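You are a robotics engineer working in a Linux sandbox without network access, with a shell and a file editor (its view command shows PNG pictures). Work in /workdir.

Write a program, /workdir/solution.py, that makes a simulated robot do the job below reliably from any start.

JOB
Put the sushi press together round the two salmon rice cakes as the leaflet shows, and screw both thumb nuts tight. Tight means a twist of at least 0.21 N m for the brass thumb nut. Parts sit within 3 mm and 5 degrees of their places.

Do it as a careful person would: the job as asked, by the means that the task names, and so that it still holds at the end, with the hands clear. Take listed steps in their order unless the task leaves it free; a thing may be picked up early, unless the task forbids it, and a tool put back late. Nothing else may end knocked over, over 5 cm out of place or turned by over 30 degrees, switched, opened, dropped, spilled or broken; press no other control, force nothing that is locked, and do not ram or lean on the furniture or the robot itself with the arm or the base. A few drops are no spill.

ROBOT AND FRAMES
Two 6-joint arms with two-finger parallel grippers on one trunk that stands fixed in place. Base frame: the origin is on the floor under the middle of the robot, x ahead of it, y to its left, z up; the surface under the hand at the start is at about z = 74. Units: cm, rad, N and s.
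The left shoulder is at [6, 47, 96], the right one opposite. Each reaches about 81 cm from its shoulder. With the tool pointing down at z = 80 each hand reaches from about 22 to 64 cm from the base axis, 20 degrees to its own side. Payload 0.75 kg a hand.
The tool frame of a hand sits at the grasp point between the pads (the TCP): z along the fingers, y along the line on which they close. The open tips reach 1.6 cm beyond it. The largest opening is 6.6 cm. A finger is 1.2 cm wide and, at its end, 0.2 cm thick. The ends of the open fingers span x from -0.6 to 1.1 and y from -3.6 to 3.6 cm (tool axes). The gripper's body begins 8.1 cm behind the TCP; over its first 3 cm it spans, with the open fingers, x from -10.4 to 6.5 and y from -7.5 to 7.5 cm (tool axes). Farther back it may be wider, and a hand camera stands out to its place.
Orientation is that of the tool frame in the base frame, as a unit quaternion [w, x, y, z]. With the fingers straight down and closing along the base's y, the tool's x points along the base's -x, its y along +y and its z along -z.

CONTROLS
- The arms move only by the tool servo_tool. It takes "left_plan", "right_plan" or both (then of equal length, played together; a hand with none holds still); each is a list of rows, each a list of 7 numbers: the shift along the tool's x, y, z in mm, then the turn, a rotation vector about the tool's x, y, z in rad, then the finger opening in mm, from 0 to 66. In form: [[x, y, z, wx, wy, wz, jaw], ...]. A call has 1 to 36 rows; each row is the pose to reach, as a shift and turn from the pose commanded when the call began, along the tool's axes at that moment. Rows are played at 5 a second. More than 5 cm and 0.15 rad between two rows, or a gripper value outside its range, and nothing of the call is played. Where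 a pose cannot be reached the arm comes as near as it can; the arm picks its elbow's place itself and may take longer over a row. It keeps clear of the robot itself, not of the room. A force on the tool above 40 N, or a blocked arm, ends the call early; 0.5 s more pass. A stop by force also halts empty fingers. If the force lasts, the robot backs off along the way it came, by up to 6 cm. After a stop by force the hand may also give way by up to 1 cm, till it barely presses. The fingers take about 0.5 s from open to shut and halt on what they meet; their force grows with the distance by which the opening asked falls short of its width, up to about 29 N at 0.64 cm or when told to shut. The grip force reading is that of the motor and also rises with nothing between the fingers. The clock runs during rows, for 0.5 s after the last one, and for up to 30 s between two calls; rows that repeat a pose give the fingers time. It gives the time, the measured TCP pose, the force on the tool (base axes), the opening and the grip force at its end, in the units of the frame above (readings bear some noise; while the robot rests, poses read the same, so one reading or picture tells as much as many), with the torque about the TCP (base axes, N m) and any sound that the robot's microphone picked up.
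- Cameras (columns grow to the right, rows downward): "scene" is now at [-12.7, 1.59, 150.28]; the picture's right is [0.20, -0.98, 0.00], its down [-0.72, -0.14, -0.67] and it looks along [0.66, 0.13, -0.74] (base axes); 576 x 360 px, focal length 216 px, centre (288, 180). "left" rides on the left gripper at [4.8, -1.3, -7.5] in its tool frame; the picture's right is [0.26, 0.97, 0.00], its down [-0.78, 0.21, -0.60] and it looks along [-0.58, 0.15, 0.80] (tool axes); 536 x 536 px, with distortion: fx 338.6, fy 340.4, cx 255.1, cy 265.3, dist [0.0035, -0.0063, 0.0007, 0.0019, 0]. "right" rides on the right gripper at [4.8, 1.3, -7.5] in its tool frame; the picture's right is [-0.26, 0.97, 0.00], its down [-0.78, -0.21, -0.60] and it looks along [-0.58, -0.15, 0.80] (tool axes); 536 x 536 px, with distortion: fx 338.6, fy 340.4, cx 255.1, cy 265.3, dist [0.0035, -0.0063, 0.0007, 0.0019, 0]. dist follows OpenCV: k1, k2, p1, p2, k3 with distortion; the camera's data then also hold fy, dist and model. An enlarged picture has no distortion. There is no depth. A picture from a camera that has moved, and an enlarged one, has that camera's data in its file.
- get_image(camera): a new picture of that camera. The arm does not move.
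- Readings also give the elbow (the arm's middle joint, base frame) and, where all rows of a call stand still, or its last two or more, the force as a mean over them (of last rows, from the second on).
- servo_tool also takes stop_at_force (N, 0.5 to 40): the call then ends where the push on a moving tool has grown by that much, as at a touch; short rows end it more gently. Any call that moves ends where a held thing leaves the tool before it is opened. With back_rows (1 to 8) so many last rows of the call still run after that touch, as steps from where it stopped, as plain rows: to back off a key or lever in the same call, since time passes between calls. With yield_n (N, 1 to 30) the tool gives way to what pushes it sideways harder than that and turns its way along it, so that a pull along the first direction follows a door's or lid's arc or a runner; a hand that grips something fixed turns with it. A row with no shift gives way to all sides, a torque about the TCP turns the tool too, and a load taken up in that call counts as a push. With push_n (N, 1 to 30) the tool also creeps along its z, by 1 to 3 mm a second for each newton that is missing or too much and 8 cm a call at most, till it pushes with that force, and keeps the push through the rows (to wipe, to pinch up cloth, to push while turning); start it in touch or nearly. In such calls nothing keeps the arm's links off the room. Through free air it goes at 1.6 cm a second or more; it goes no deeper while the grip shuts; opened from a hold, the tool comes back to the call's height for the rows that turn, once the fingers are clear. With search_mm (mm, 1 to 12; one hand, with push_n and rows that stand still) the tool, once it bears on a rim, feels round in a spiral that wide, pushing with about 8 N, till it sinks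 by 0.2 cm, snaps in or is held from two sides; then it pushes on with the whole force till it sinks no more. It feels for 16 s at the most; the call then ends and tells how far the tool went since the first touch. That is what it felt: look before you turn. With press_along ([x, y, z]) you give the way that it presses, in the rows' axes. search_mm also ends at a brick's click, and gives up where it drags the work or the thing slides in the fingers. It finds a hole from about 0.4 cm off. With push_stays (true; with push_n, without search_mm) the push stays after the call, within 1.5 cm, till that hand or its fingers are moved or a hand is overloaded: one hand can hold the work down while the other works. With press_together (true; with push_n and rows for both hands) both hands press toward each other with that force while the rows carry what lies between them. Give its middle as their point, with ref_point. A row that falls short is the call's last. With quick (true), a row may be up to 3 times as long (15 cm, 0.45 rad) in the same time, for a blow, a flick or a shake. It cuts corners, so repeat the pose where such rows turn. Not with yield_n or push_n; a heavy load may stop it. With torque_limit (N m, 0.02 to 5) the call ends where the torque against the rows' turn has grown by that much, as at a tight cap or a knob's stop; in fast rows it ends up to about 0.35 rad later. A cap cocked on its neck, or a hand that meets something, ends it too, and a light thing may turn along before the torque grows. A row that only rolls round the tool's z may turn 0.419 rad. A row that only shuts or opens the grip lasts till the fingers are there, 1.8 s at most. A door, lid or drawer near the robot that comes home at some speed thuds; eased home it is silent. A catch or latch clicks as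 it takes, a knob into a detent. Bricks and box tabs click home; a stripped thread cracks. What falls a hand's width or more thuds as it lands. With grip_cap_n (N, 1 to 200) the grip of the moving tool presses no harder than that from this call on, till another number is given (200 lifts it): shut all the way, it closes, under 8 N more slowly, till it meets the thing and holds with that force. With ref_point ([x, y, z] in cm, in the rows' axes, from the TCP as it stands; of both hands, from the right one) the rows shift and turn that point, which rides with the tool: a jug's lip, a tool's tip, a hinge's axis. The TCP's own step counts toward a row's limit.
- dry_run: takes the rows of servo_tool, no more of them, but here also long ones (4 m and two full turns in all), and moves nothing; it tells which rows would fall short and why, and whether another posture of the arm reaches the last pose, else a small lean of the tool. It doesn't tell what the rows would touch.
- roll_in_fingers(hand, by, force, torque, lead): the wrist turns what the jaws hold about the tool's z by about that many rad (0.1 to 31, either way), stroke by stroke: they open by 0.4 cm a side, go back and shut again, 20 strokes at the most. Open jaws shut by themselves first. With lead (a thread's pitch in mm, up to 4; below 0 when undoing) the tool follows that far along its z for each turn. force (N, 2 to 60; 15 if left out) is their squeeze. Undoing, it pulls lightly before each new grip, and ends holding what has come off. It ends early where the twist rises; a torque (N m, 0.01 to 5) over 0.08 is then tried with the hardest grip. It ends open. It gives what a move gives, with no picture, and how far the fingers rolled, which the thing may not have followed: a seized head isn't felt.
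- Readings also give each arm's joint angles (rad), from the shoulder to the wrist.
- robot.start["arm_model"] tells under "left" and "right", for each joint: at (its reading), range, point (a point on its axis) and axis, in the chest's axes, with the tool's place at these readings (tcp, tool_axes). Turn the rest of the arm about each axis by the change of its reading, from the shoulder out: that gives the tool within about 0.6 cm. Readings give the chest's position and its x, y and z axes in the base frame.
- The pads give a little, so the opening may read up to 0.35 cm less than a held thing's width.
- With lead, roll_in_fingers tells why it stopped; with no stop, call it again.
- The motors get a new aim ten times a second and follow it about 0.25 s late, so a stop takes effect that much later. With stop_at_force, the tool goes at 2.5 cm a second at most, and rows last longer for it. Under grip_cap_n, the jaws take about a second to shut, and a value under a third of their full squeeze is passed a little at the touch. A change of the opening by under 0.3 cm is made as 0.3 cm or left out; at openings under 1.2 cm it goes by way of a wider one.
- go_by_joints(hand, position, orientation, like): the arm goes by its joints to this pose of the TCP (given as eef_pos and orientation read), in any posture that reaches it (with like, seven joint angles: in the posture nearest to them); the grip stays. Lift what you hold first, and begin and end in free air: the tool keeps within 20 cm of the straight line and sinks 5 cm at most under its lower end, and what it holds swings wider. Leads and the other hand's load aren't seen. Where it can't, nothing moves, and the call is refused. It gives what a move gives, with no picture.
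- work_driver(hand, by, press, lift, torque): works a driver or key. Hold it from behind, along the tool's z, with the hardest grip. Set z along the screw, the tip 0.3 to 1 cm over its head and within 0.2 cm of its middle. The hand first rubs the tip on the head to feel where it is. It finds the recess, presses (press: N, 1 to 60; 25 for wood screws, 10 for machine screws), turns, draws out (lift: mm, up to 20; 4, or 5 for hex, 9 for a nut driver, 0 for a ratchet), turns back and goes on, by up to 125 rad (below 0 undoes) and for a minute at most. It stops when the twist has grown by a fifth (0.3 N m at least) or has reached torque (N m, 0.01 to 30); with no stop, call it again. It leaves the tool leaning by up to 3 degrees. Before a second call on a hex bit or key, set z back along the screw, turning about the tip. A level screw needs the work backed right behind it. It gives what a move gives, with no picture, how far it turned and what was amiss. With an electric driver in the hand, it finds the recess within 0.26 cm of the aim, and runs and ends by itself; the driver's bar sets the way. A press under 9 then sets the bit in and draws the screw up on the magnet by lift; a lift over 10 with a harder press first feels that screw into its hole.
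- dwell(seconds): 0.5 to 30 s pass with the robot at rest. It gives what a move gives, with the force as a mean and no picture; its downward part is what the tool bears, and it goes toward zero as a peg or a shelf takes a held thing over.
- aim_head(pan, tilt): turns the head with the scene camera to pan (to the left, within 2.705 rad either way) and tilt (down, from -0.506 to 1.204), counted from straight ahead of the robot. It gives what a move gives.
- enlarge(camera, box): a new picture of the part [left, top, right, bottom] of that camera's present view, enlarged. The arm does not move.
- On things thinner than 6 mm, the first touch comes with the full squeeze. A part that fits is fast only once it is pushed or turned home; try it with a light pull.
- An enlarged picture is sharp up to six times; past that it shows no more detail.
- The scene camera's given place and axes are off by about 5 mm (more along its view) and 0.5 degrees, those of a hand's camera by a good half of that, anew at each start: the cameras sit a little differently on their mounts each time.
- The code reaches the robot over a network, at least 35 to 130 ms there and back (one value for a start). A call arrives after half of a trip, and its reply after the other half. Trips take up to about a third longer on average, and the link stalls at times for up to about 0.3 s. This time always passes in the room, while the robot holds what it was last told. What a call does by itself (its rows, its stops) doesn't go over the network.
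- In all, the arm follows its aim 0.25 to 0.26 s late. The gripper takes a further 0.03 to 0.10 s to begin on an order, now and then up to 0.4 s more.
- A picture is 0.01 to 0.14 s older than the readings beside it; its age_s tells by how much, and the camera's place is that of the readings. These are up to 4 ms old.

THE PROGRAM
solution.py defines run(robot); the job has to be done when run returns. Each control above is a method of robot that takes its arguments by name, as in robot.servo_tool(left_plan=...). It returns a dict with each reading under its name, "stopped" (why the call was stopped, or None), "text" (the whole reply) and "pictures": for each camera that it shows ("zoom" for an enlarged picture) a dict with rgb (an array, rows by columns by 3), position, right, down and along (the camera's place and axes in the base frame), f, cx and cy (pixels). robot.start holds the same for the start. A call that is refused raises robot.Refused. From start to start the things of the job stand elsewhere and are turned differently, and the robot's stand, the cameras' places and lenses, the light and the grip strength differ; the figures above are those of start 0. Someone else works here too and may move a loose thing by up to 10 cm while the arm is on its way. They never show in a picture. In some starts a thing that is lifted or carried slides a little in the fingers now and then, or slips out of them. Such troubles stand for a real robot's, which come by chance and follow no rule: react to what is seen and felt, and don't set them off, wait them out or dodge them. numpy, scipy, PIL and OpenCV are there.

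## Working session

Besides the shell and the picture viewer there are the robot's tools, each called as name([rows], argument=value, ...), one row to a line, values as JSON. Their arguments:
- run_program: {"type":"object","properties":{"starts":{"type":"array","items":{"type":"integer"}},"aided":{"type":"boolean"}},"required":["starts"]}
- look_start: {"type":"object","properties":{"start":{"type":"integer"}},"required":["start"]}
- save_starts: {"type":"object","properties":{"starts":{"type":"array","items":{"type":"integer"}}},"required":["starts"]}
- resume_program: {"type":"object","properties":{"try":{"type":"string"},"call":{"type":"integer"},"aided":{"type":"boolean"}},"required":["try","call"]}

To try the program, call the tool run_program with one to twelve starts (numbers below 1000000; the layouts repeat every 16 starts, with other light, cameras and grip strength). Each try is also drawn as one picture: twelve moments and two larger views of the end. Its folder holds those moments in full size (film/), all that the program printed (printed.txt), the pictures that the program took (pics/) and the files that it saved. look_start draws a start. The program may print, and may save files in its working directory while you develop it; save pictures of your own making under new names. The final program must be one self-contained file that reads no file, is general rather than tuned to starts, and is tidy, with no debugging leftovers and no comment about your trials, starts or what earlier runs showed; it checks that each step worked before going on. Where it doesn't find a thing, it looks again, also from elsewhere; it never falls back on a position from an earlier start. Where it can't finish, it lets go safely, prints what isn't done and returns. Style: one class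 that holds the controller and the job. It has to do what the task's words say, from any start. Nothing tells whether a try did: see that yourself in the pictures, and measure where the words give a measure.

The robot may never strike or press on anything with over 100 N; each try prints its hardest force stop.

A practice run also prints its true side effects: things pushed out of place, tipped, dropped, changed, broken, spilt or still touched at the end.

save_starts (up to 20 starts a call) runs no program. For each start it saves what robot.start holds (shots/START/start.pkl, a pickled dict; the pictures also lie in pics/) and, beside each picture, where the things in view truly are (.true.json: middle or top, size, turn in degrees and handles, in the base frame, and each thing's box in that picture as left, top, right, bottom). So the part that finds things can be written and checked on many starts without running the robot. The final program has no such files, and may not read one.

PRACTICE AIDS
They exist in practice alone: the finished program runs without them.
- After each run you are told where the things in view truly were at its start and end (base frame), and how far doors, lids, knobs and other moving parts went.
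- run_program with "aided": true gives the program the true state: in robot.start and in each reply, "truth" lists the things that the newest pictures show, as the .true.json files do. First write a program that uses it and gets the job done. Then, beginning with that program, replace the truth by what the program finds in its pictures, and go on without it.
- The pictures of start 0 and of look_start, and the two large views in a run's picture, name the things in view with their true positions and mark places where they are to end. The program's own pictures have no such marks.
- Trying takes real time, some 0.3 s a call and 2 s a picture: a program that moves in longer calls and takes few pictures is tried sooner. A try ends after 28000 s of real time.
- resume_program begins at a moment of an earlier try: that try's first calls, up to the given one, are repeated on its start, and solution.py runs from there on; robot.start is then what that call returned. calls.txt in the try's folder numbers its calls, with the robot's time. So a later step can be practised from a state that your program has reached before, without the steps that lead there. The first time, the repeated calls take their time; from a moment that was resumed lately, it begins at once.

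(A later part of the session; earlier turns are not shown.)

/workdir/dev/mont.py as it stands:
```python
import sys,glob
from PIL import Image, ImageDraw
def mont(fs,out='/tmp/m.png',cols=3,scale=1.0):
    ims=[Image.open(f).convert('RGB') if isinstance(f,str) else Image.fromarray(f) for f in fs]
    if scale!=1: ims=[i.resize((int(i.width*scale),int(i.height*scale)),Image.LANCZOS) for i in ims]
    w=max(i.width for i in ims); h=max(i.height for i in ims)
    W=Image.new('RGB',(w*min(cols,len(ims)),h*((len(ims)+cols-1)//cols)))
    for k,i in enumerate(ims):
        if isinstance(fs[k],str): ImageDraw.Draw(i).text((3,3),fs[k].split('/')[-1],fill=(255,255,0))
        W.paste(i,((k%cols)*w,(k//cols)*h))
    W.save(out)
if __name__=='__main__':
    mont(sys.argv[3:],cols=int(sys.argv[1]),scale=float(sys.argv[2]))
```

View /tmp/m.png

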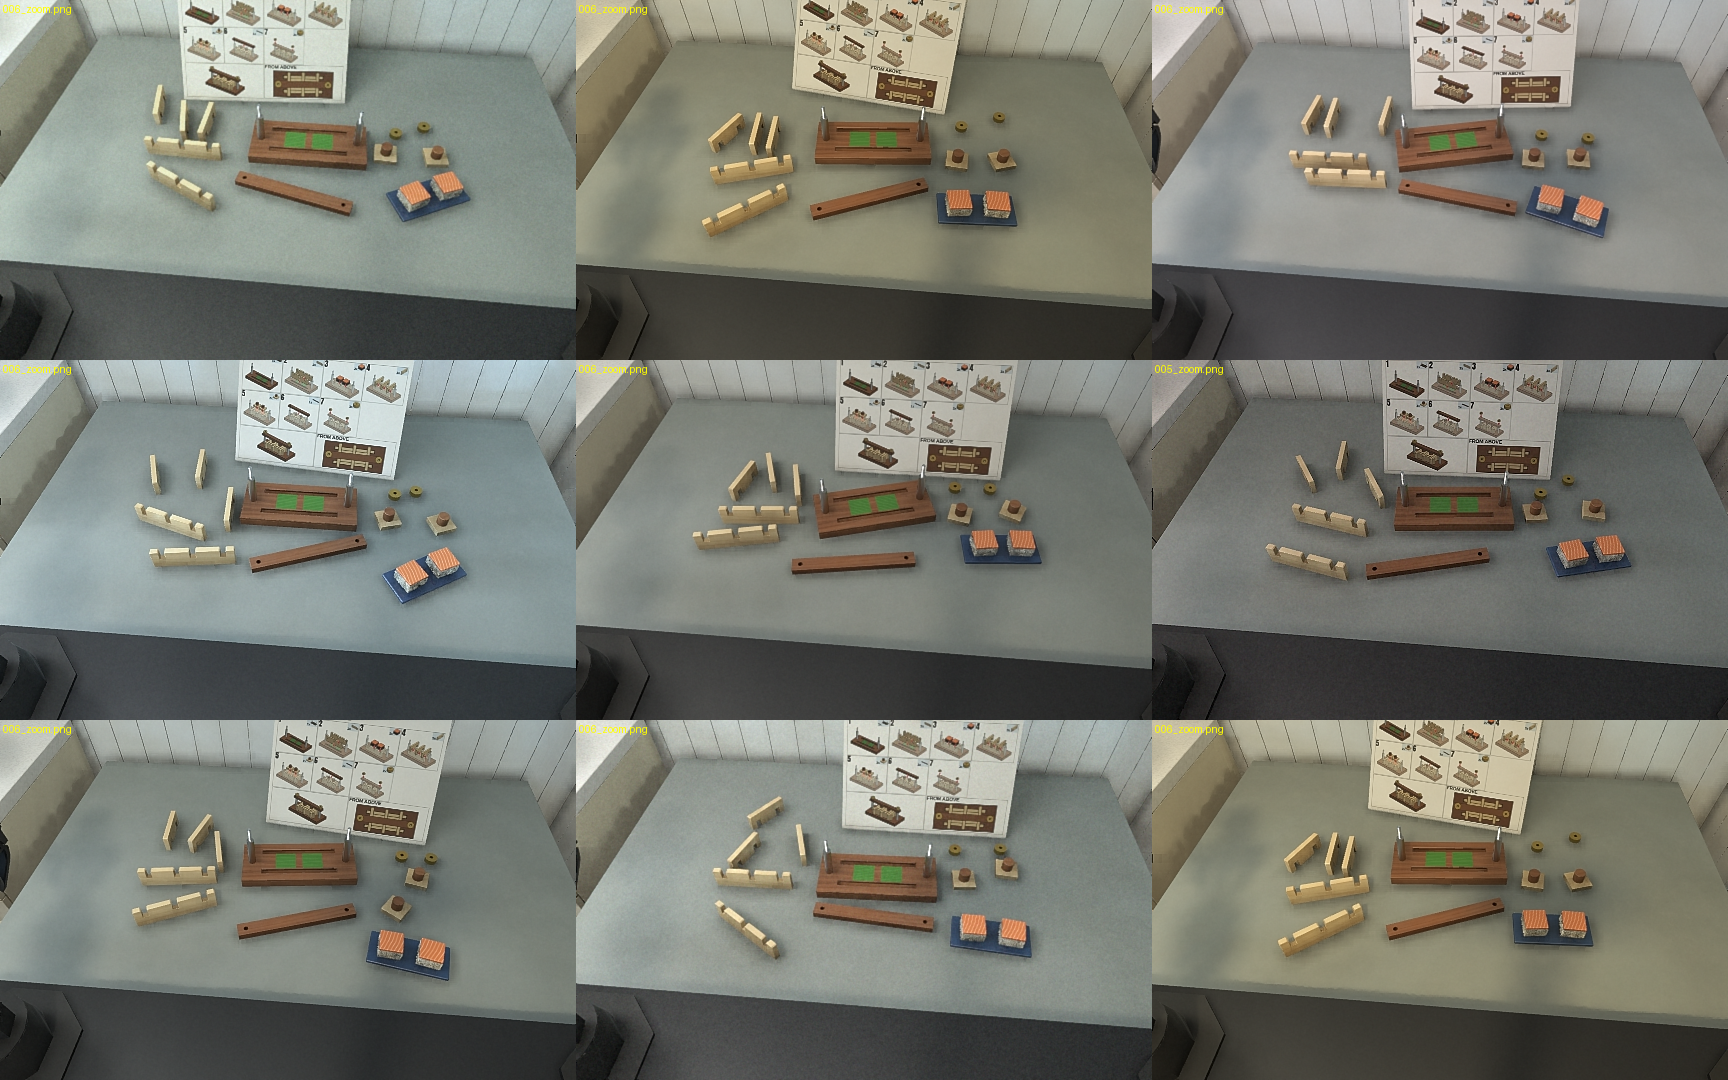

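```bash
cd /workdir/dev; cat > p1_geom.py <<'EOF'
"""Assembles the sushi press with two arms.

Every part has a small 3-D model. The head camera finds the parts, and the hand cameras refine their
poses by fitting the models' edges to the pictures. One hand carries a part while the other watches it,
so that each part is lined up by what is seen and not by the joint readings. Units: cm, rad, N.
"""
from types import SimpleNamespace as Record

import cv2
import numpy as np
from scipy.spatial.transform import Rotation

# ---------------------------------------------------------------- poses

TABLE_Z = 74.0
X, Y, Z = np.eye(3)


def turn(rotvec):
    return cv2.Rodrigues(np.asarray(rotvec, float))[0]


def rotvec_of(R):
    return Rotation.from_matrix(R[:3, :3]).as_rotvec()


def pose(p=(0, 0, 0), R=None):
    T = np.eye(4)
    T[:3, 3] = p
    if R is not None:
        T[:3, :3] = R
    return T


def flat_pose(x, y, yaw, z=TABLE_Z):
    return pose((x, y, z), turn(Z * yaw))


def inverse(T):
    return pose(-T[:3, :3].T @ T[:3, 3], T[:3, :3].T)


def carry(T, points):
    return np.asarray(points) @ T[:3, :3].T + T[:3, 3]


def shifted(T, shift):
    return pose(T[:3, 3] + shift, T[:3, :3])


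def nudged(T, step, pivot):
    """T turned about pivot by step[3:] and shifted by step[:3], in world axes."""
    R = turn(step[3:])
    return pose(pivot + R @ (T[:3, 3] - pivot) + step[:3], R @ T[:3, :3])


def difference(A, B, pivot):
    """The step that nudged() needs to bring B to A."""
    return np.r_[carry(A @ inverse(B), pivot) - pivot, rotvec_of(A[:3, :3] @ B[:3, :3].T)]


def blend(A, B, share):
    return nudged(A, share * difference(B, A, A[:3, 3]), A[:3, 3])


def yaw_of(T):
    return np.arctan2(T[1, 0], T[0, 0])


def wrap(angle, period=2 * np.pi):
    return (angle + period / 2) % period - period / 2


def unit(v):
    v = np.asarray(v, float)
    return v / np.maximum(np.linalg.norm(v, axis=-1, keepdims=True), 1e-9)


def length(v):
    return float(np.linalg.norm(v))


# ---------------------------------------------------------------- part models

GREY, PINE, CHERRY, LEAF, SALMON, BLUE, BRASS, BLACK, PAPER, STEEL, RICE = range(11)
CORNER, MARK, BARREL = range(3)
EDGE_STEP = 0.2

DIM = dict(BH=2.0, GY=3.2, GL=9.0, GW=0.75, GD=0.5, PX=11.3, PR=0.85, PH=8.6, SR=0.39, LX=3.2, LH=2.3,
           SX=6.4, SW=0.75, SD=1.8, CH=0.15, TX=3.2, TW=0.75, TD=2.0, RB=0.08, HR=0.55, HX=11.3,
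           KH=1.2, KR=1.3, NR=1.5, NH=1.7, NI=0.42, CS=2.25, CT=0.5, BL=13.5, BW=6.0, LL=8.8, LT=0.6, LZ=4.8,
           TL=5.4, TT=0.6, TZ=4.2, AL=13.0, AW=1.5, AZ=1.6, KW=2.5, KZ=3.6, CZ=3.2, RD=0.05, SZ=12.6, SP=0.1)


def edge_rows(a, b, n1, n2, material, kind=CORNER, radius=0.0, beyond=-1):
    """Points along the edge a-b, with the two faces' normals (for a mark: the face's, and the way out)."""
    a, b = np.asarray(a, float), np.asarray(b, float)
    count = max(1, round(length(b - a) / EDGE_STEP))
    shares = (np.arange(count) + 0.5) / count
    rest = np.r_[unit(b - a), n1, n2, radius, kind, material, beyond, length(b - a) / count]
    return np.c_[a + shares[:, None] * (b - a), np.tile(rest, (count, 1))]


def sides(outline):
    """Start, end and outward normal of each side of an anticlockwise outline."""
    a = np.asarray(outline, float)
    b = np.roll(a, -1, axis=0)
    return a, b, unit(b - a)[:, ::-1] * [1, -1]


def box_outline(x0, x1, y0, y1):
    return [(x0, y0), (x1, y0), (x1, y1), (x0, y1)]


def ring(x, radius, count):
    angles = np.arange(count) * 2 * np.pi / count
    return np.c_[x + radius * np.cos(angles), radius * np.sin(angles)]


def solid(outline, low, high, material, axes=(X, Y, Z)):
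    """A convex prism: its planes, corners and material."""
    a, _, normals = sides(outline)
    plane, along = np.array(axes[:2]), axes[2]
    planes = np.r_[np.c_[normals @ plane, np.sum(normals * a, axis=1)], [[*-along, -low], [*along, high]]]
    return Record(planes=planes, corners=np.r_[a @ plane + low * along, a @ plane + high * along], material=material)


def prism_edges(outline, low, high, material, radius=0.0, axes=(X, Y, Z), upright=True):
    a, b, normals = sides(outline)
    plane, along = np.array(axes[:2]), axes[2]
    rows = []
    for i in range(len(a)):
        start, end, normal, before = a[i] @ plane, b[i] @ plane, normals[i] @ plane, normals[i - 1] @ plane
        for level, cap in ((low, -along), (high, along)):
            rows.append(edge_rows(start + level * along, end + level * along, cap, normal, material, radius=radius))
        if upright and before @ (end - start) < 0:
            rows.append(edge_rows(start + low * along, start + high * along, before, normal, material, radius=radius))
    return rows


def mark_edges(outline, level, material, beyond, face=Z):
    """The outline of a patch or a hole on a level face. A hole has the material of what lies beyond it."""
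    return [edge_rows((*a, level), (*b, level), face, (*normal, 0), material, MARK, beyond=beyond)
            for a, b, normal in zip(*sides(outline))]


def barrel_edges(x, radius, low, high, material):
    return [edge_rows((x, 0, start), (x, 0, end), X, Y, material, BARREL, radius)
            for start, end in ((low, high), (high, low))]


def model(solids, edges, symmetry):
    rows = np.concatenate(edges)
    corners = np.concatenate([s.corners for s in solids])
    most = max(len(s.planes) for s in solids)
    planes = np.array([np.r_[s.planes, np.tile(s.planes[:1], (most - len(s.planes), 1))] for s in solids])
    return Record(solids=solids, planes=planes, materials=np.array([s.material for s in solids]),
                  low=corners.min(axis=0), high=corners.max(axis=0), symmetry=symmetry,
                  point=rows[:, 0:3], tangent=rows[:, 3:6], n1=rows[:, 6:9], n2=rows[:, 9:12], radius=rows[:, 12],
                  kind=rows[:, 13].astype(int), material=rows[:, 14].astype(int), beyond=rows[:, 15].astype(int),
                  span=rows[:, 16])


def slotted_board(half, thick, height, slots, slot_half, depth, chamfer, rounding, slots_up):
    axes = (X, Z, Y)
    outline, ends = [(-half, 0), (half, 0), (half, height)], [half]
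    for x in sorted(slots, reverse=True):
        outline += [(x + slot_half + chamfer, height), (x + slot_half, height - chamfer),
                    (x + slot_half, height - depth), (x - slot_half, height - depth),
                    (x - slot_half, height - chamfer), (x - slot_half - chamfer, height)]
        ends += [x + slot_half, x - slot_half]
    outline.append((-half, height))
    ends.append(-half)
    pieces = [box_outline(-half, half, 0, height - depth)]
    pieces += [box_outline(ends[i + 1], ends[i], 0, height) for i in range(0, len(ends), 2)]
    if not slots_up:
        outline, *pieces = ([(x, height - z) for x, z in reversed(shape)] for shape in [outline, *pieces])
    return model([solid(piece, -thick, thick, PINE, axes) for piece in pieces],
                 prism_edges(outline, -thick, thick, PINE, rounding, axes), np.pi)


def build_models(D):
    d = Record(**D)
    plate = box_outline(-d.BL, d.BL, -d.BW, d.BW)
    solids, edges = [solid(plate, 0, d.BH, CHERRY)], prism_edges(plate, 0, d.BH, CHERRY, d.RD)
    for s in (-1, 1):
        leaf = box_outline(s * d.LX - d.LH, s * d.LX + d.LH, -d.LH, d.LH)
        solids += [solid(ring(s * d.PX, d.PR, 8), d.BH, d.PH, STEEL), solid(ring(s * d.PX, d.SR, 8), d.PH, d.SZ, STEEL),
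                   solid(leaf, d.BH - 0.2, d.BH + 0.005, LEAF)]
        edges += mark_edges(leaf, d.BH, LEAF, CHERRY)
        edges += mark_edges(box_outline(-d.GL, d.GL, s * d.GY - d.GW, s * d.GY + d.GW), d.BH, CHERRY, CHERRY)
        edges += barrel_edges(s * d.PX, d.PR, d.BH + 1.0, d.PH, STEEL) + barrel_edges(s * d.PX, d.SR, d.PH + 0.3, d.SZ - 0.2, STEEL)
        edges += prism_edges(ring(s * d.PX, d.PR, 16), d.PH, d.PH, STEEL, upright=False)[1::2]
        edges += prism_edges(ring(s * d.PX, d.SR - d.SP, 12), d.SZ, d.SZ, STEEL, upright=False)[1::2]
    base = model(solids, edges, np.pi)

    plank = box_outline(-d.AL, d.AL, -d.AW, d.AW)
    edges = prism_edges(plank, 0, d.AZ, CHERRY, d.RD)
    for s in (-1, 1):
        edges += mark_edges(ring(s * d.HX, d.HR, 16), d.AZ, CHERRY, CHERRY)
    bar = model([solid(plank, 0, d.AZ, CHERRY)], edges, np.pi)

    square = box_outline(-d.KW, d.KW, -d.KW, d.KW)
    block = model([solid(square, 0, d.KH, PINE), solid(ring(0, d.KR, 12), d.KH, d.KZ, CHERRY)],
                  prism_edges(square, 0, d.KH, PINE, d.RB) + barrel_edges(0, d.KR, d.KH, d.KZ - 0.1, CHERRY)
                  + prism_edges(ring(0, d.KR, 32), d.KH, d.KZ, CHERRY, d.RD, upright=False), np.pi / 2)

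    square = box_outline(-d.CS, d.CS, -d.CS, d.CS)
    cake = model([solid(square, 0, d.CZ - d.CT, RICE), solid(square, d.CZ - d.CT, d.CZ, SALMON)],
                 prism_edges(square, d.CZ - d.CT, d.CZ, SALMON, 0.15) + prism_edges(square, 0, d.CZ - d.CT, RICE)[0::3], np.pi / 2)

    nut = model([solid(ring(0, d.NR, 12), 0, d.NH, BRASS)],
                prism_edges(ring(0, d.NR, 36), 0, d.NH, BRASS, upright=False) + barrel_edges(0, d.NR, 0, d.NH, BRASS)
                + mark_edges(ring(0, d.NI, 16), d.NH, BRASS, BRASS), 0.0)

    oblong = box_outline(-8.25, 8.25, -3.9, 3.9)
    platter = model([solid(oblong, 0, 0.8, BLUE)], prism_edges(oblong, 0, 0.8, BLUE, 0.15), np.pi)

    gable = [(-9.65, 0), (9.65, 0), (0, 26.5)]
    leaflet = model([solid(gable, -21, 21, PAPER, (Y, Z, X))], prism_edges(gable, -21, 21, PAPER, axes=(Y, Z, X)), np.pi)

    return {"base": base, "bar": bar, "block": block, "cake": cake, "nut": nut, "platter": platter, "leaflet": leaflet,
            "long board": slotted_board(d.LL, d.LT, d.LZ, (-d.SX, 0, d.SX), d.SW, d.SD, d.CH, d.RB, True),
            "short board": slotted_board(d.TL, d.TT, d.TZ, (-d.TX, d.TX), d.TW, d.TD, d.CH, d.RB, False)}


MODELS = build_models(DIM)
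EOF
cat > /tmp/a.py <<'EOF'
import sys; sys.path.insert(0,'/workdir/dev')
from p1_geom import *
import pickle
L=pickle.load(open('/workdir/runs/005_start4/log.pkl','rb'))
Zs=[r['pictures']['zoom'] for n,k,r in L if n=='enlarge']
from mont import mont
ims=[cv2.resize(Zs[i]['rgb'],None,fx=1.5,fy=1.5,interpolation=cv2.INTER_CUBIC) for i in (0,1)]
mont(ims,cols=2)
for i in (0,1): print({k:v for k,v in Zs[i].items() if k!='rgb'})
print({k:len(m.point) for k,m in MODELS.items()})
EOF
python3 /tmp/a.py
```

```text
{'position': array([-1.2660e+01, -1.0000e-02,  1.5012e+02]), 'right': array([-0.0014, -1.    ,  0.    ]), 'down': array([-0.7519,  0.001 , -0.6593]), 'along': array([ 0.6593, -0.0009, -0.7519]), 'f': 1767.7, 'cx': 396.0, 'cy': 258.0, 'age_s': 0.101}
{'position': array([-1.2660e+01, -1.0000e-02,  1.5012e+02]), 'right': array([-0.0014, -1.    ,  0.    ]), 'down': array([-0.7519,  0.0011, -0.6593]), 'along': array([ 0.6593, -0.0009, -0.7519]), 'f': 1767.7, 'cx': 906.0, 'cy': 108.0, 'age_s': 0.115}
{'base': 1668, 'bar': 644, 'block': 310, 'cake': 272, 'nut': 104, 'platter': 500, 'leaflet': 1386, 'long board': 648, 'short board': 446}
```

View /tmp/m.png

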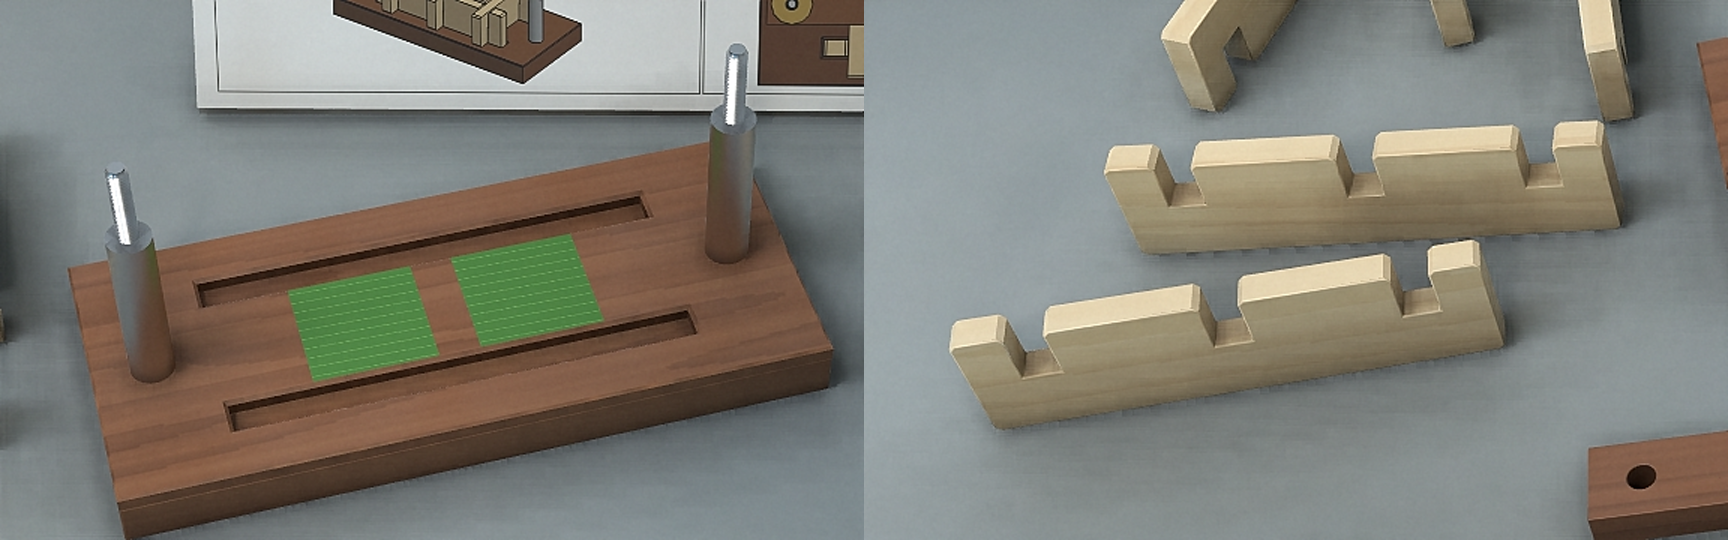

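```bash
cd /workdir/dev; cat > p2_see.py <<'EOF'
from p1_geom import *  # DEV
# ---------------------------------------------------------------- pictures

# For each colour: mean and covariance of log(R/G), log(B/G) and log brightness, against the table's grey.
COLOURS = {
    GREY: ((0.0, 0.0, -0.1), (0.05, 0.05, 0.35), (0, 0, 0)),
    PINE: ((0.22, -0.33, 0.15), (0.07, 0.09, 0.4), (0, 0, 0)),
    CHERRY: ((0.55, -0.3, -0.45), (0.1, 0.1, 0.45), (0, 0, 0)),
    LEAF: ((-0.35, -0.65, -0.3), (0.12, 0.15, 0.3), (0, 0, 0)),
    SALMON: ((0.6, -0.5, 0.2), (0.15, 0.15, 0.2), (0, 0, 0)),
    BLUE: ((-0.3, 0.45, -0.6), (0.12, 0.12, 0.4), (0, 0, 0)),
    BRASS: ((0.3, -0.85, -0.4), (0.08, 0.18, 0.4), (0, 0, 0)),
    BLACK: ((0.0, 0.03, -1.4), (0.12, 0.12, 0.35), (0, 0, 0)),
    PAPER: ((0.05, 0.0, 0.4), (0.04, 0.04, 0.12), (0, 0, 0)),
}
# The colours in which each material may show.
LOOKS = {m: [m] for m in COLOURS} | {GREY: [GREY, PAPER], PAPER: [PAPER], STEEL: [GREY, PAPER, BLACK], RICE: [GREY, PAPER]}


def colour_features(rgb, white):
    logs = np.log(rgb / np.float32(white) + np.float32(0.04))
    return np.stack([logs[..., 0] - logs[..., 1], logs[..., 2] - logs[..., 1], logs.mean(axis=-1)], axis=-1)


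def colour_odds(rgb, white):
    """How well each pixel suits each material, from 0 to 1."""
    features = colour_features(rgb, white).reshape(-1, 3)
    odds = np.empty((len(COLOURS), len(features)), np.float32)
    for colour, (mean, spread, (a, b, c)) in COLOURS.items():
        covariance = np.outer(spread, spread) * [[1, a, b], [a, 1, c], [b, c, 1]]
        whiten = np.linalg.inv(np.linalg.cholesky(covariance)).astype(np.float32)
        off = (features - np.float32(mean)) @ whiten.T
        odds[colour] = np.linalg.det(whiten) * (1 + np.einsum("ij,ij->i", off, off) / 8) ** -5.5
    odds /= odds.sum(axis=0) + 1e-3
    return np.array([odds[LOOKS[m]].sum(axis=0) for m in range(len(LOOKS))]).reshape(-1, *rgb.shape[:2])


def camera_pose(picture):
    u, _, vt = np.linalg.svd(np.array([picture["right"], picture["down"], picture["along"]]).T)
    return pose(picture["position"], u @ vt)


def new_view(picture, camera):
    """A picture freed of distortion. camera.T is where it is believed to have been taken from."""
    K = np.array([[picture["f"], 0, picture["cx"]], [0, picture.get("fy", picture["f"]), picture["cy"]], [0, 0, 1]])
    rgb = picture["rgb"].astype(np.float32)
    if np.any(picture.get("dist", 0)):
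        maps = cv2.initUndistortRectifyMap(K, np.array(picture["dist"], float), None, K, rgb.shape[1::-1], cv2.CV_32FC1)
        rgb = cv2.remap(rgb, *maps, cv2.INTER_LINEAR, borderMode=cv2.BORDER_REPLICATE)
    return Record(camera=camera, focal=np.diag(K)[:2], centre=K[:2, 2] - 0.5, size=np.array(rgb.shape[1::-1]),
                  rgb=cv2.GaussianBlur(rgb, (0, 0), 0.7), odds=None)


def project(view, points):
    """Pixels and depths of world points."""
    local = (points - view.camera.T[:3, 3]) @ view.camera.T[:3, :3]
    return local[..., :2] / np.maximum(local[..., 2:], 0.5) * view.focal + view.centre, local[..., 2]


def rays(view, pixels):
    local = (np.asarray(pixels, float) - view.centre) / view.focal
    return np.concatenate([local, np.ones_like(local[..., :1])], axis=-1) @ view.camera.T[:3, :3].T


def on_level(view, pixels, z):
    eye, way = view.camera.T[:3, 3], rays(view, pixels)
    return eye + way * ((z - eye[2]) / np.minimum(way[..., 2:], -1e-3))


def in_picture(view, pixels, margin=0):
    return np.all((pixels >= margin) & (pixels <= view.size - 1 - margin), axis=-1)


def odds_at(view, material, pixels):
    at = np.clip(np.rint(pixels), 0, view.size - 1).astype(int)
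    return view.odds[material, at[..., 1], at[..., 0]]


def table_white(view, things, known=None):
    """The colour of the bare table in this picture, or the known one where too little of it shows."""
    grid = np.stack(np.meshgrid(np.arange(4, view.size[0], 8), np.arange(4, view.size[1], 8)), axis=-1).reshape(-1, 2)
    spots = on_level(view, grid, TABLE_Z)
    bare = (spots[:, 0] > 24) & (spots[:, 0] < 80) & (np.abs(spots[:, 1]) < 55)
    bare &= np.isinf(first_hit(view.camera.T[:3, 3], spots, things)[0])
    seen = view.rgb[grid[bare, 1], grid[bare, 0]]
    if len(seen) < 80:
        return known
    white = known
    if white is None:
        white = np.median(seen[seen.sum(axis=1) > 0.6 * np.percentile(seen.sum(axis=1), 75)], axis=0)
    for tolerance in (0.15, 0.08):
        features = colour_features(seen, white)
        like = (np.abs(features[:, :2]).max(axis=1) < tolerance) & (features[:, 2] > -0.5)
        if like.sum() < 80:
            return known if known is not None else white
        white = np.median(seen[like], axis=0)
    return white


def first_hit(eye, targets, things, inset=0.0):
    """Where each ray from eye through a target first meets a thing (1 is the target), and the material there."""
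    nearest, material = np.full(len(targets), np.inf), np.full(len(targets), GREY)
    ways = unit(targets - eye)
    for thing in things:
        shape = thing.model
        middle = carry(thing.T, (shape.low + shape.high) / 2) - eye
        along = ways @ middle
        near = np.flatnonzero(middle @ middle - along ** 2 < length(shape.high - shape.low) ** 2 / 4)
        if not len(near):
            continue
        start = carry(inverse(thing.T), eye)
        rate = np.einsum("spk,nk->spn", shape.planes[..., :3], (targets[near] - eye) @ thing.T[:3, :3], optimize=True)
        rate[np.abs(rate) < 1e-9] = 1e-9
        cross = (shape.planes[..., 3] - inset - shape.planes[..., :3] @ start)[..., None] / rate
        enter, leave = np.where(rate < 0, cross, -np.inf).max(axis=1), np.where(rate > 0, cross, np.inf).min(axis=1)
        enter[(enter >= leave) | (enter < 0)] = np.inf
        which, reach = enter.argmin(axis=0), enter.min(axis=0)
        closer = reach < nearest[near]
        nearest[near[closer]], material[near[closer]] = reach[closer], shape.materials[which[closer]]
    return nearest, material


def visible_edges(view, thing, things, spacing=5.0):
    """Points on the edges of a thing that should show, with the materials inside and outside of them."""
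    shape, R, eye = thing.model, thing.T[:3, :3], view.camera.T[:3, 3]
    point, tangent, n1, n2 = carry(thing.T, shape.point), shape.tangent @ R.T, shape.n1 @ R.T, shape.n2 @ R.T
    sight = unit(eye - point)
    face1, face2 = np.sum(n1 * sight, axis=1), np.sum(n2 * sight, axis=1)
    corner, mark, barrel = (shape.kind == k for k in (CORNER, MARK, BARREL))
    crease = corner & (face1 > 0) & (face2 > 0)
    across = unit(np.cross(tangent, sight))
    lit = np.where((n1[:, 2] > n2[:, 2])[:, None], n2 - n1, n1 - n2)
    outward = np.where(mark[:, None], n2, np.where(crease[:, None], lit, n1 + n2))
    across *= np.where(barrel | (np.sum(across * outward, axis=1) > 0), 1, -1)[:, None]
    radius = shape.radius[:, None]
    axis = point - corner[:, None] * radius * (n1 + n2) / (1 + np.sum(n1 * n2, axis=1, keepdims=True) + 1e-6)
    point = axis + radius * np.where(crease[:, None], unit(n1 + n2), across)
    pixel, depth = project(view, point)
    run = project(view, point + tangent * shape.span[:, None])[0] - pixel
    extent = np.linalg.norm(run, axis=1)
    shown = barrel | (mark & (face1 > 0.15)) | (corner & (np.maximum(face1, face2) > 0))
    shown &= ~crease | ((np.minimum(face1, face2) > 0.15) & (np.sum(n1 * n2, axis=1) < 0.5))
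    shown &= (depth > 2) & in_picture(view, pixel, 4)
    passed = np.floor(np.cumsum(extent * shown) / spacing)
    keep = np.flatnonzero(shown & (np.diff(passed, prepend=-1) > 0))
    keep = keep[first_hit(eye, point[keep], things, 0.06)[0] > 1 - 0.1 / depth[keep]]
    normal = unit(run[keep])[:, ::-1] * [1, -1]
    normal *= np.sign(np.sum(normal * (project(view, point[keep] + 0.05 * across[keep])[0] - pixel[keep]), axis=1))[:, None]
    outside = first_hit(eye, eye + rays(view, pixel[keep] + 3 * normal), things)[1]
    inside = shape.material[keep]
    outside = np.where(mark[keep], shape.beyond[keep], np.where(crease[keep], inside, outside))
    step = np.where(mark[keep] & (inside == outside), 1, 0) - (crease & (np.abs(n1[:, 2] - n2[:, 2]) > 0.7))[keep]
    return Record(index=keep, local=carry(inverse(thing.T), point[keep]), pixel=pixel[keep], normal=normal,
                  inside=inside, outside=outside, step=step, crease=crease[keep])


def match_edges(view, edges, reach):
    """For each edge point, the offset along its normal to the likeliest edge in the picture, and a weight."""
    steps = np.arange(-reach - 4, reach + 5)
    line = (edges.pixel[:, None] + steps[:, None] * edges.normal[:, None]).astype(np.float32)
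    colour = np.sqrt(cv2.remap(view.rgb, line[..., 0], line[..., 1], cv2.INTER_LINEAR, borderMode=cv2.BORDER_REPLICATE))
    slope = colour[:, 4:-2] - colour[:, 2:-4]
    brighter = slope.sum(axis=2) * edges.step[:, None]
    strength = np.where(edges.step[:, None] != 0, np.maximum(brighter, 0) / 3 ** 0.5, np.linalg.norm(slope, axis=2))
    own, other = odds_at(view, edges.inside[:, None], line), odds_at(view, edges.outside[:, None], line)
    black = odds_at(view, BLACK, line) * (edges.inside != STEEL)[:, None]
    hole = (edges.step > 0)[:, None]
    own = np.where(hole, own + black, own)
    plain = (edges.outside == GREY)[:, None] & ~np.isin(edges.inside, (STEEL, RICE))[:, None]
    other = np.where(plain, np.maximum(other, 0.5 * (1 - own - black)), other)
    suits = (own[:, :-8] + own[:, 1:-7] + own[:, 2:-6]) * (other[:, 6:-2] + other[:, 7:-1] + other[:, 8:]) / 9
    before, peak, after = strength[:, :-2], strength[:, 1:-1], strength[:, 2:]
    quality = (peak >= before) * (peak > after) * peak ** 2 / (peak ** 2 + 0.6 ** 2) * suits * in_picture(view, line[:, 4:-4], 2)
    best = np.argmax(quality * np.sqrt(peak) * np.exp(-0.5 * (steps[4:-4] / (0.7 * reach)) ** 2), axis=1)
    at = (np.arange(len(best)), best)
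    fraction = 0.5 * (before[at] - after[at]) / np.minimum(before[at] - 2 * peak[at] + after[at], -1e-6)
    weight = np.where(quality[at] > 0.1, quality[at], 0) * np.where(edges.inside == edges.outside, 0.5, 1.0)
    hidden = (black[:, reach:reach + 9].max(axis=1) > 0.6) & ~hole[:, 0]
    return best - reach + np.clip(fraction, -0.5, 0.5), weight, hidden


def fit(views, things, free, reaches=(12, 8, 5, 3, 3)):
    """Moves the free cameras and things so that the models' edges lie on those in the pictures.

    free lists (body, spread): the spread of its six degrees of freedom about where it is now believed.
    Each thing gets .support: per view, how many edge points were found, and how many should show.
    """
    slot = {id(body): 6 * i for i, (body, _) in enumerate(free)}
    priors = [(body.T.copy(), carry(body.T, body.pivot)) for body, _ in free]
    stiffness = np.concatenate([1 / np.square(spread) for _, spread in free])
    for reach in reaches:
        matches = []
        for view in views:
            for thing in things:
                if thing.trusted and (id(thing) in slot or id(view.camera) in slot):
                    edges = visible_edges(view, thing, things, 5.0 if reach < 6 else 8.0)
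                    if len(edges.index):
                        offset, weight, hidden = match_edges(view, edges, reach)
                        matches.append(Record(view=view, thing=thing, edges=edges, weight=weight, hidden=hidden,
                                              found=edges.pixel + offset[:, None] * edges.normal))
        for scale in (0.6, 0.35, 0.25):
            normal = np.diag(stiffness)
            pull = -stiffness * np.concatenate([difference(body.T, *prior) for (body, _), prior in zip(free, priors)])
            for m in matches:
                point, camera = carry(m.thing.T, m.edges.local), m.view.camera
                pixel, depth = project(m.view, point)
                m.miss = np.sum((m.found - pixel) * m.edges.normal, axis=1)
                gain = m.edges.normal * m.view.focal / depth[:, None]
                gain = np.c_[gain, -np.sum(m.edges.normal * (pixel - m.view.centre), axis=1) / depth] @ camera.T[:3, :3].T
                J = np.zeros((len(point), len(stiffness)))
                for body, sign in ((m.thing, 1), (camera, -1)):
                    if id(body) in slot:
                        arm = point - carry(body.T, body.pivot)
                        J[:, slot[id(body)]:slot[id(body)] + 6] = sign * np.c_[gain, np.cross(arm, gain)]
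                noise = 1.5 ** 2 + (0.06 * m.view.focal[0] / depth) ** 2
                weight = m.weight / (1 + (m.miss / max(scale * reach, 1.0)) ** 2) ** 2 / noise
                normal += J.T @ (J * weight[:, None])
                pull += J.T @ (weight * m.miss)
            step = np.linalg.solve(normal, pull)
            for body, _ in free:
                body.T = nudged(body.T, step[slot[id(body)]:slot[id(body)] + 6], carry(body.T, body.pivot))
    spread = np.sqrt(np.diag(np.linalg.inv(normal)))
    for body, _ in free:
        body.spread = spread[slot[id(body)]:slot[id(body)] + 6]
    for thing in things:
        thing.support = np.zeros((len(views), 2))
    for m in matches:
        outline = (m.edges.inside != m.edges.outside) & (m.edges.inside != STEEL) & (m.edges.inside != RICE)
        good = (m.weight > 0.1) & (np.abs(m.miss) < 1.8)
        m.thing.support[[v is m.view for v in views].index(True)] = np.sum(good & outline), np.sum((good | ~m.hidden) & outline)
    return matches


def new_thing(name, T):
    shape = MODELS[name]
    return Record(name=name, model=shape, T=T, pivot=(shape.low + shape.high) / 2 * [1, 1, 0], trusted=True)


def align_coarsely(view, things, reach, rolls=(0.0,)):
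    """Turns the camera so that the outlines of the things fall roughly on their colours."""
    parts = [visible_edges(view, thing, things, 14.0) for thing in things if thing.trusted]
    pixel, normal, inside, outside = (np.concatenate([getattr(p, key) for p in parts])
                                      for key in ("pixel", "normal", "inside", "outside"))
    use = (inside != outside) & (inside != STEEL) & (inside != RICE) & (inside != PAPER)
    if use.sum() < 10:
        return
    pixel, normal, inside = pixel[use], normal[use], inside[use]
    start, best = view.camera.T, (-np.inf, None)
    ways = np.stack([rays(view, pixel - 5 * normal), rays(view, pixel + 5 * normal)]) @ start[:3, :3]
    grid = np.arange(-reach, reach + 1, 4.0) / view.focal[0]
    for roll in rolls:
        turns = Rotation.from_rotvec([(a, b, roll) for a in grid for b in grid])
        local = np.einsum("tji,snj->tsni", turns.as_matrix(), ways, optimize=True)
        at = local[..., :2] / local[..., 2:] * view.focal + view.centre
        odds = odds_at(view, inside, at)
        shown = in_picture(view, at).all(axis=1) * (1 - odds_at(view, BLACK, at).max(axis=1))
        score = np.sum((odds[:, 0] - odds[:, 1] - 0.15) * shown, axis=1)
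        score -= 2 * (turns.magnitude() * view.focal[0] / reach) ** 2
        if score.max() > best[0]:
            best = score.max(), turns[int(score.argmax())].as_matrix()
    view.camera.T = start @ pose(R=best[1])
EOF
cat > dbg.py <<'EOF'
from p2_see import *
import pickle
from mont import mont
NAMES={'sushi press base':'base','long slotted board':'long board','short slotted board':'short board','salmon rice cake':'cake','pressing block':'block','clamp bar':'bar','brass thumb nut':'nut','blue oblong platter':'platter','leaflet':'leaflet'}
def truth_things(tr):
    return [new_thing(NAMES[t['name']],flat_pose(*t['centre'][:2],np.radians(t['yaw']),t['foot_top_z'][0])) for t in tr if t['name'] in NAMES and t['tilt']<3]
def overlay(view,things,matches=None,s=1.0):
    im=cv2.resize(view.rgb.clip(0,255).astype(np.uint8),None,fx=s,fy=s,interpolation=cv2.INTER_CUBIC)
    def dot(p,c,r=1):
        q=(p+0.5)*s-0.5; cv2.circle(im,(int(round(q[0]*8)),int(round(q[1]*8))),int(r*6),c,-1,cv2.LINE_AA,3)
    if matches is None:
        for t in things:
            for p in visible_edges(view,t,things,4).pixel: dot(p,(0,255,255))
    else:
        for m in matches:
            if m.view is view:
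                px=project(view,carry(m.thing.T,m.edges.local))[0]
                for p,w,e in zip(px,m.weight,m.miss): dot(p,(0,255,0) if w>0 and abs(e)<1.2 else (255,0,0) if w>0 else (0,100,255))
    return im
PAL=np.array([[128,128,128],[255,220,130],[150,60,20],[0,200,0],[255,100,100],[0,0,255],[200,200,0],[0,0,0],[255,255,255]],np.uint8)
def labels(view):
    o=view.odds[:9].copy(); o[GREY]-=o[PAPER]
    return (PAL[o.argmax(0)]*(o.max(0)>0.3)[...,None]+np.uint8([255,0,255])*(o.max(0)<=0.3)[...,None]).astype(np.uint8)
def cam_of(pic,tcp=None):
    T=camera_pose(pic)
    return Record(T=T,T0=T.copy(),pivot=np.zeros(3) if tcp is None else carry(inverse(T),np.array(tcp)))
def load(run): return pickle.load(open(f'/workdir/runs/{run}/log.pkl','rb'))
EOF
cat > /tmp/a.py <<'EOF'
import sys; sys.path.insert(0,'/workdir/dev')
from dbg import *
import time
L=load('005_start4')
tr=[r['truth'] for n,k,r in L if n=='get_image'][0]
th=truth_things(tr)
Zs=[r['pictures']['zoom'] for n,k,r in L if n=='enlarge'][:6]
cam=cam_of(Zs[0])
vs=[new_view(z,cam) for z in Zs]
for v in vs:
    w=table_white(v,th); v.odds=colour_odds(v.rgb,w); print(w)
align_coarsely(vs[1],th,32)
t=time.time()
ms=fit(vs,th,[(cam,[.7]*3+[.01]*3)]+[(t,[.05,.05,1e-4,1e-5,1e-5,.006]) for t in th]); print(time.time()-t)
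print(difference(cam.T,cam.T0,cam.T0[:3,3]),cam.spread)
mont([overlay(v,th,ms) for v in vs]+[labels(vs[i]) for i in (0,3,4)])
EOF
python3 /tmp/a.py
```

```text
[128.6254  138.59552 141.24335]
[137.034   145.32707 145.62323]
[136.35196 146.36292 148.76872]
[114.17288 124.24922 126.73636]
[119.19206 129.71506 132.0838 ]
[135.06656 144.46588 146.14186]
0.51053786277771
[ 0.18257139  0.01398189  0.2243257  -0.00095523  0.00352817  0.00192378] [0.12348172 0.15427452 0.1185824  0.00113896 0.00166968 0.0010202 ]
```

View /tmp/m.png

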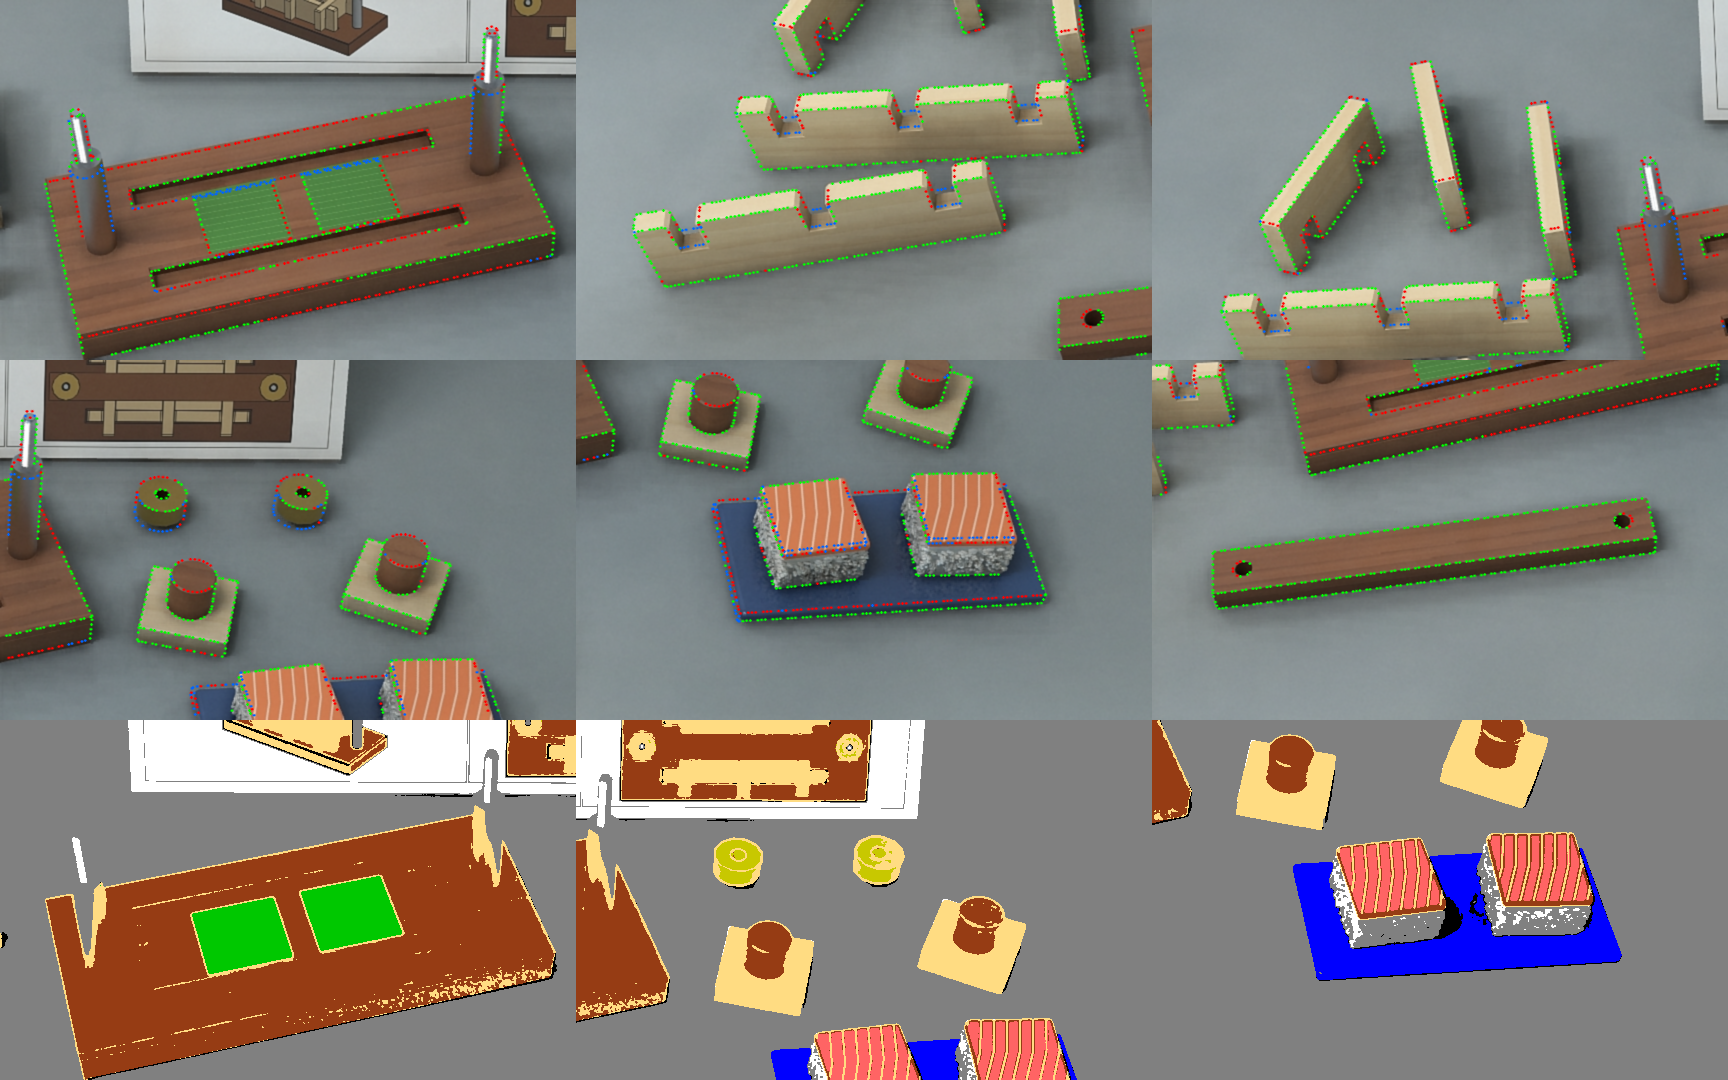

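```bash
cd /workdir/dev; cat > dimfit.py <<'EOF'
from dbg import *
import p1_geom, sys, copy
def setmodels(D,scenes):
    M=build_models(D)
    for sc in scenes:
        for t in sc.th: t.model=M[t.name]
    return M
def load_scene(run,upto=None,skipnames=()):
    L=load(run)
    tr=[r['truth'] for n,k,r in L if n=='get_image'][0]
    th=truth_things(tr); vs=[]; cams=[]; scam=None; white={}; lastcam=None
    for i,(n,k,r) in enumerate(L[:upto]):
        if n not in('get_image','enlarge'): continue
        c=k['camera']; pic=r['pictures'][c if n=='get_image' else 'zoom']
        if c=='scene':
            if scam is None: scam=cam_of(pic); scam.name='scene'; cams.append(scam)
            if n=='get_image': continue
            cam=scam
        elif n=='get_image':
            cam=lastcam=cam_of(pic,rd[c+'_eef_pos'] if 0 else None); cam.name=c; cams.append(cam)
            prev=[rr for nn,kk,rr in L[:i+1] if 'left_eef_pos' in rr][-1]
            cam.pivot=carry(inverse(cam.T),np.array(prev[c+'_eef_pos'])); cam.q=prev[c+'_joint angles']; cam.reading=prev
        else: cam=lastcam
        v=new_view(pic,cam); v.zoom=n=='enlarge'; v.i=i
        white[c]=table_white(v,th,white.get(c)); v.white=white[c]; v.odds=colour_odds(v.rgb,v.white).astype(np.float16); vs.append(v)
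    return Record(th=th,vs=vs,cams=cams,run=run)
def init(sc):
    for cam in sc.cams:
        vs=[v for v in sc.vs if v.camera is cam]
        if cam.name=='scene': align_coarsely(vs[1],sc.th,32)
        else: align_coarsely(vs[0],sc.th,48,np.radians([-4,-2,0,2,4]))
        fit(vs[:1] if cam.name!='scene' else vs,sc.th,[(cam,[.7]*3+[.03]*3)],(14,10,6,4))
def frees(sc): return [(c,[.7]*3+[.03]*3) for c in sc.cams]+[(t,[.04,.04,1e-4,1e-5,1e-5,.005]) for t in sc.th]
def dimstep(D,scenes,keys,reach=(5,3),use=lambda m:True):
    M=setmodels(D,scenes); dM={}
    for k in keys:
        D2=dict(D); D2[k]+=1e-5; dM[k]=build_models(D2)
    H=np.eye(len(keys))/0.2**2; g=np.zeros(len(keys))
    for sc in scenes:
        fr=frees(sc); ms=sc.ms=fit(sc.vs,sc.th,fr,reach)
        slot={id(b):6*i for i,(b,_) in enumerate(fr)}; n=6*len(fr)
        N=np.zeros((n+len(keys),)*2); N[:n,:n]=np.diag(np.concatenate([1/np.square(s) for _,s in fr])); b=np.zeros(n+len(keys))
        for m in ms:
            if not use(m): continue
            point,camera=carry(m.thing.T,m.edges.local),m.view.camera
            pixel,depth=project(m.view,point); miss=np.sum((m.found-pixel)*m.edges.normal,1)
            gain=m.edges.normal*m.view.focal/depth[:,None]
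            gain=np.c_[gain,-np.sum(m.edges.normal*(pixel-m.view.centre),1)/depth]@camera.T[:3,:3].T
            J=np.zeros((len(point),len(b)))
            for body,sign in((m.thing,1),(camera,-1)):
                J[:,slot[id(body)]:slot[id(body)]+6]=sign*np.c_[gain,np.cross(point-carry(body.T,body.pivot),gain)]
            a=M[m.thing.name]; ix=m.edges.index
            ax=a.point[ix]-(a.kind[ix]==CORNER)[:,None]*a.radius[ix,None]*(a.n1[ix]+a.n2[ix])/(1+np.sum(a.n1[ix]*a.n2[ix],1,keepdims=True)+1e-6)
            for j,k in enumerate(keys):
                c=dM[k][m.thing.name]
                if len(c.point)!=len(a.point): continue
                dr=(c.radius[ix]-a.radius[ix])[:,None]
                dp=c.point[ix]-a.point[ix]+dr*(m.edges.local-a.point[ix])/np.maximum(a.radius[ix,None],1e-6)
                J[:,n+j]=np.sum(gain*(dp@m.thing.T[:3,:3].T),1)/1e-5
            px=0.03*m.view.focal[0]/depth
            w=m.weight/(1+(miss/np.maximum(2.0,2*px))**2)**2/(1+px**2)
            N+=J.T@(J*w[:,None]); b+=J.T@(w*miss)
        S=np.linalg.solve(N[:n,:n],np.c_[N[:n,n:],b[:n]])
        H+=N[n:,n:]-N[n:,:n]@S[:,:-1]; g+=b[n:]-N[n:,:n]@S[:,-1]
    st=np.linalg.solve(H,g)
    for k,s in zip(keys,st): D[k]+=float(np.clip(s,-.2,.2))
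    return np.sqrt(np.diag(np.linalg.inv(H)))
if __name__=='__main__':
    D=dict(DIM)
    scs=[load_scene('005_start4',22),load_scene('004_start4',27),load_scene('006_start17'),load_scene('006_start22')]
    s5=load_scene('005_start4'); s5.th=[t for t in s5.th if 'board' not in t.name]; s5.vs=[v for v in s5.vs if v.i>22 or v.camera.name=='scene']; s5.cams=[c for c in s5.cams if any(v.camera is c for v in s5.vs)]; scs.append(s5)
    for sc in scs: init(sc)
    keys='BH GY GL GW PX PR PH SR LX LH SX SW SD TX TW TD RB HR HX KH KR NR NH NI CS CT TL TZ KZ CZ SZ LZ LT TT AZ KW'.split()
    for it in range(7):
        sd=dimstep(D,scs,keys,(8,6) if it<3 else (5,4))
        if it in(2,5,6): print(' '.join(f'{k}={D[k]:.2f}' for k in keys),flush=True)
    print(' '.join(f'{k}~{s:.3f}' for k,s in zip(keys,sd)))
    for sc in scs[1:4]:
        for c in sc.cams:
            piv=carry(c.T0,c.pivot); d=difference(c.T,c.T0,piv)
            print(sc.run,c.name,np.round(d[:3],2),np.round(np.degrees(d[3:]),1),'tool',np.round(np.degrees(d[3:]@Rotation.from_quat(np.roll(c.reading[c.name+'_orientation'],-1)).as_matrix()),1) if c.name!='scene' else '',np.round(c.spread[:3].max(),2),getattr(c,'q',''))
    pickle.dump(D,open('D.pkl','wb'))
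    z=[v for v in scs[0].vs if v.zoom and v.camera.name!='scene']
    mont([overlay(v,None,scs[0].ms) for v in z]+[overlay(v,None,s5.ms) for v in s5.vs if v.zoom and v.camera.name!='scene'],cols=4,scale=.85)
EOF
time python3 dimfit.py
```

```text
Traceback (most recent call last):
  File "/workdir/dev/dimfit.py", line 72, in <module>
    for sc in scs: init(sc)
                   ~~~~^^^^
  File "/workdir/dev/dimfit.py", line 30, in init
    if cam.name=='scene': align_coarsely(vs[1],sc.th,32)
                                         ~~^^^
IndexError: list index out of range

real	0m11.353s
user	0m20.448s
sys	0m1.079s
```

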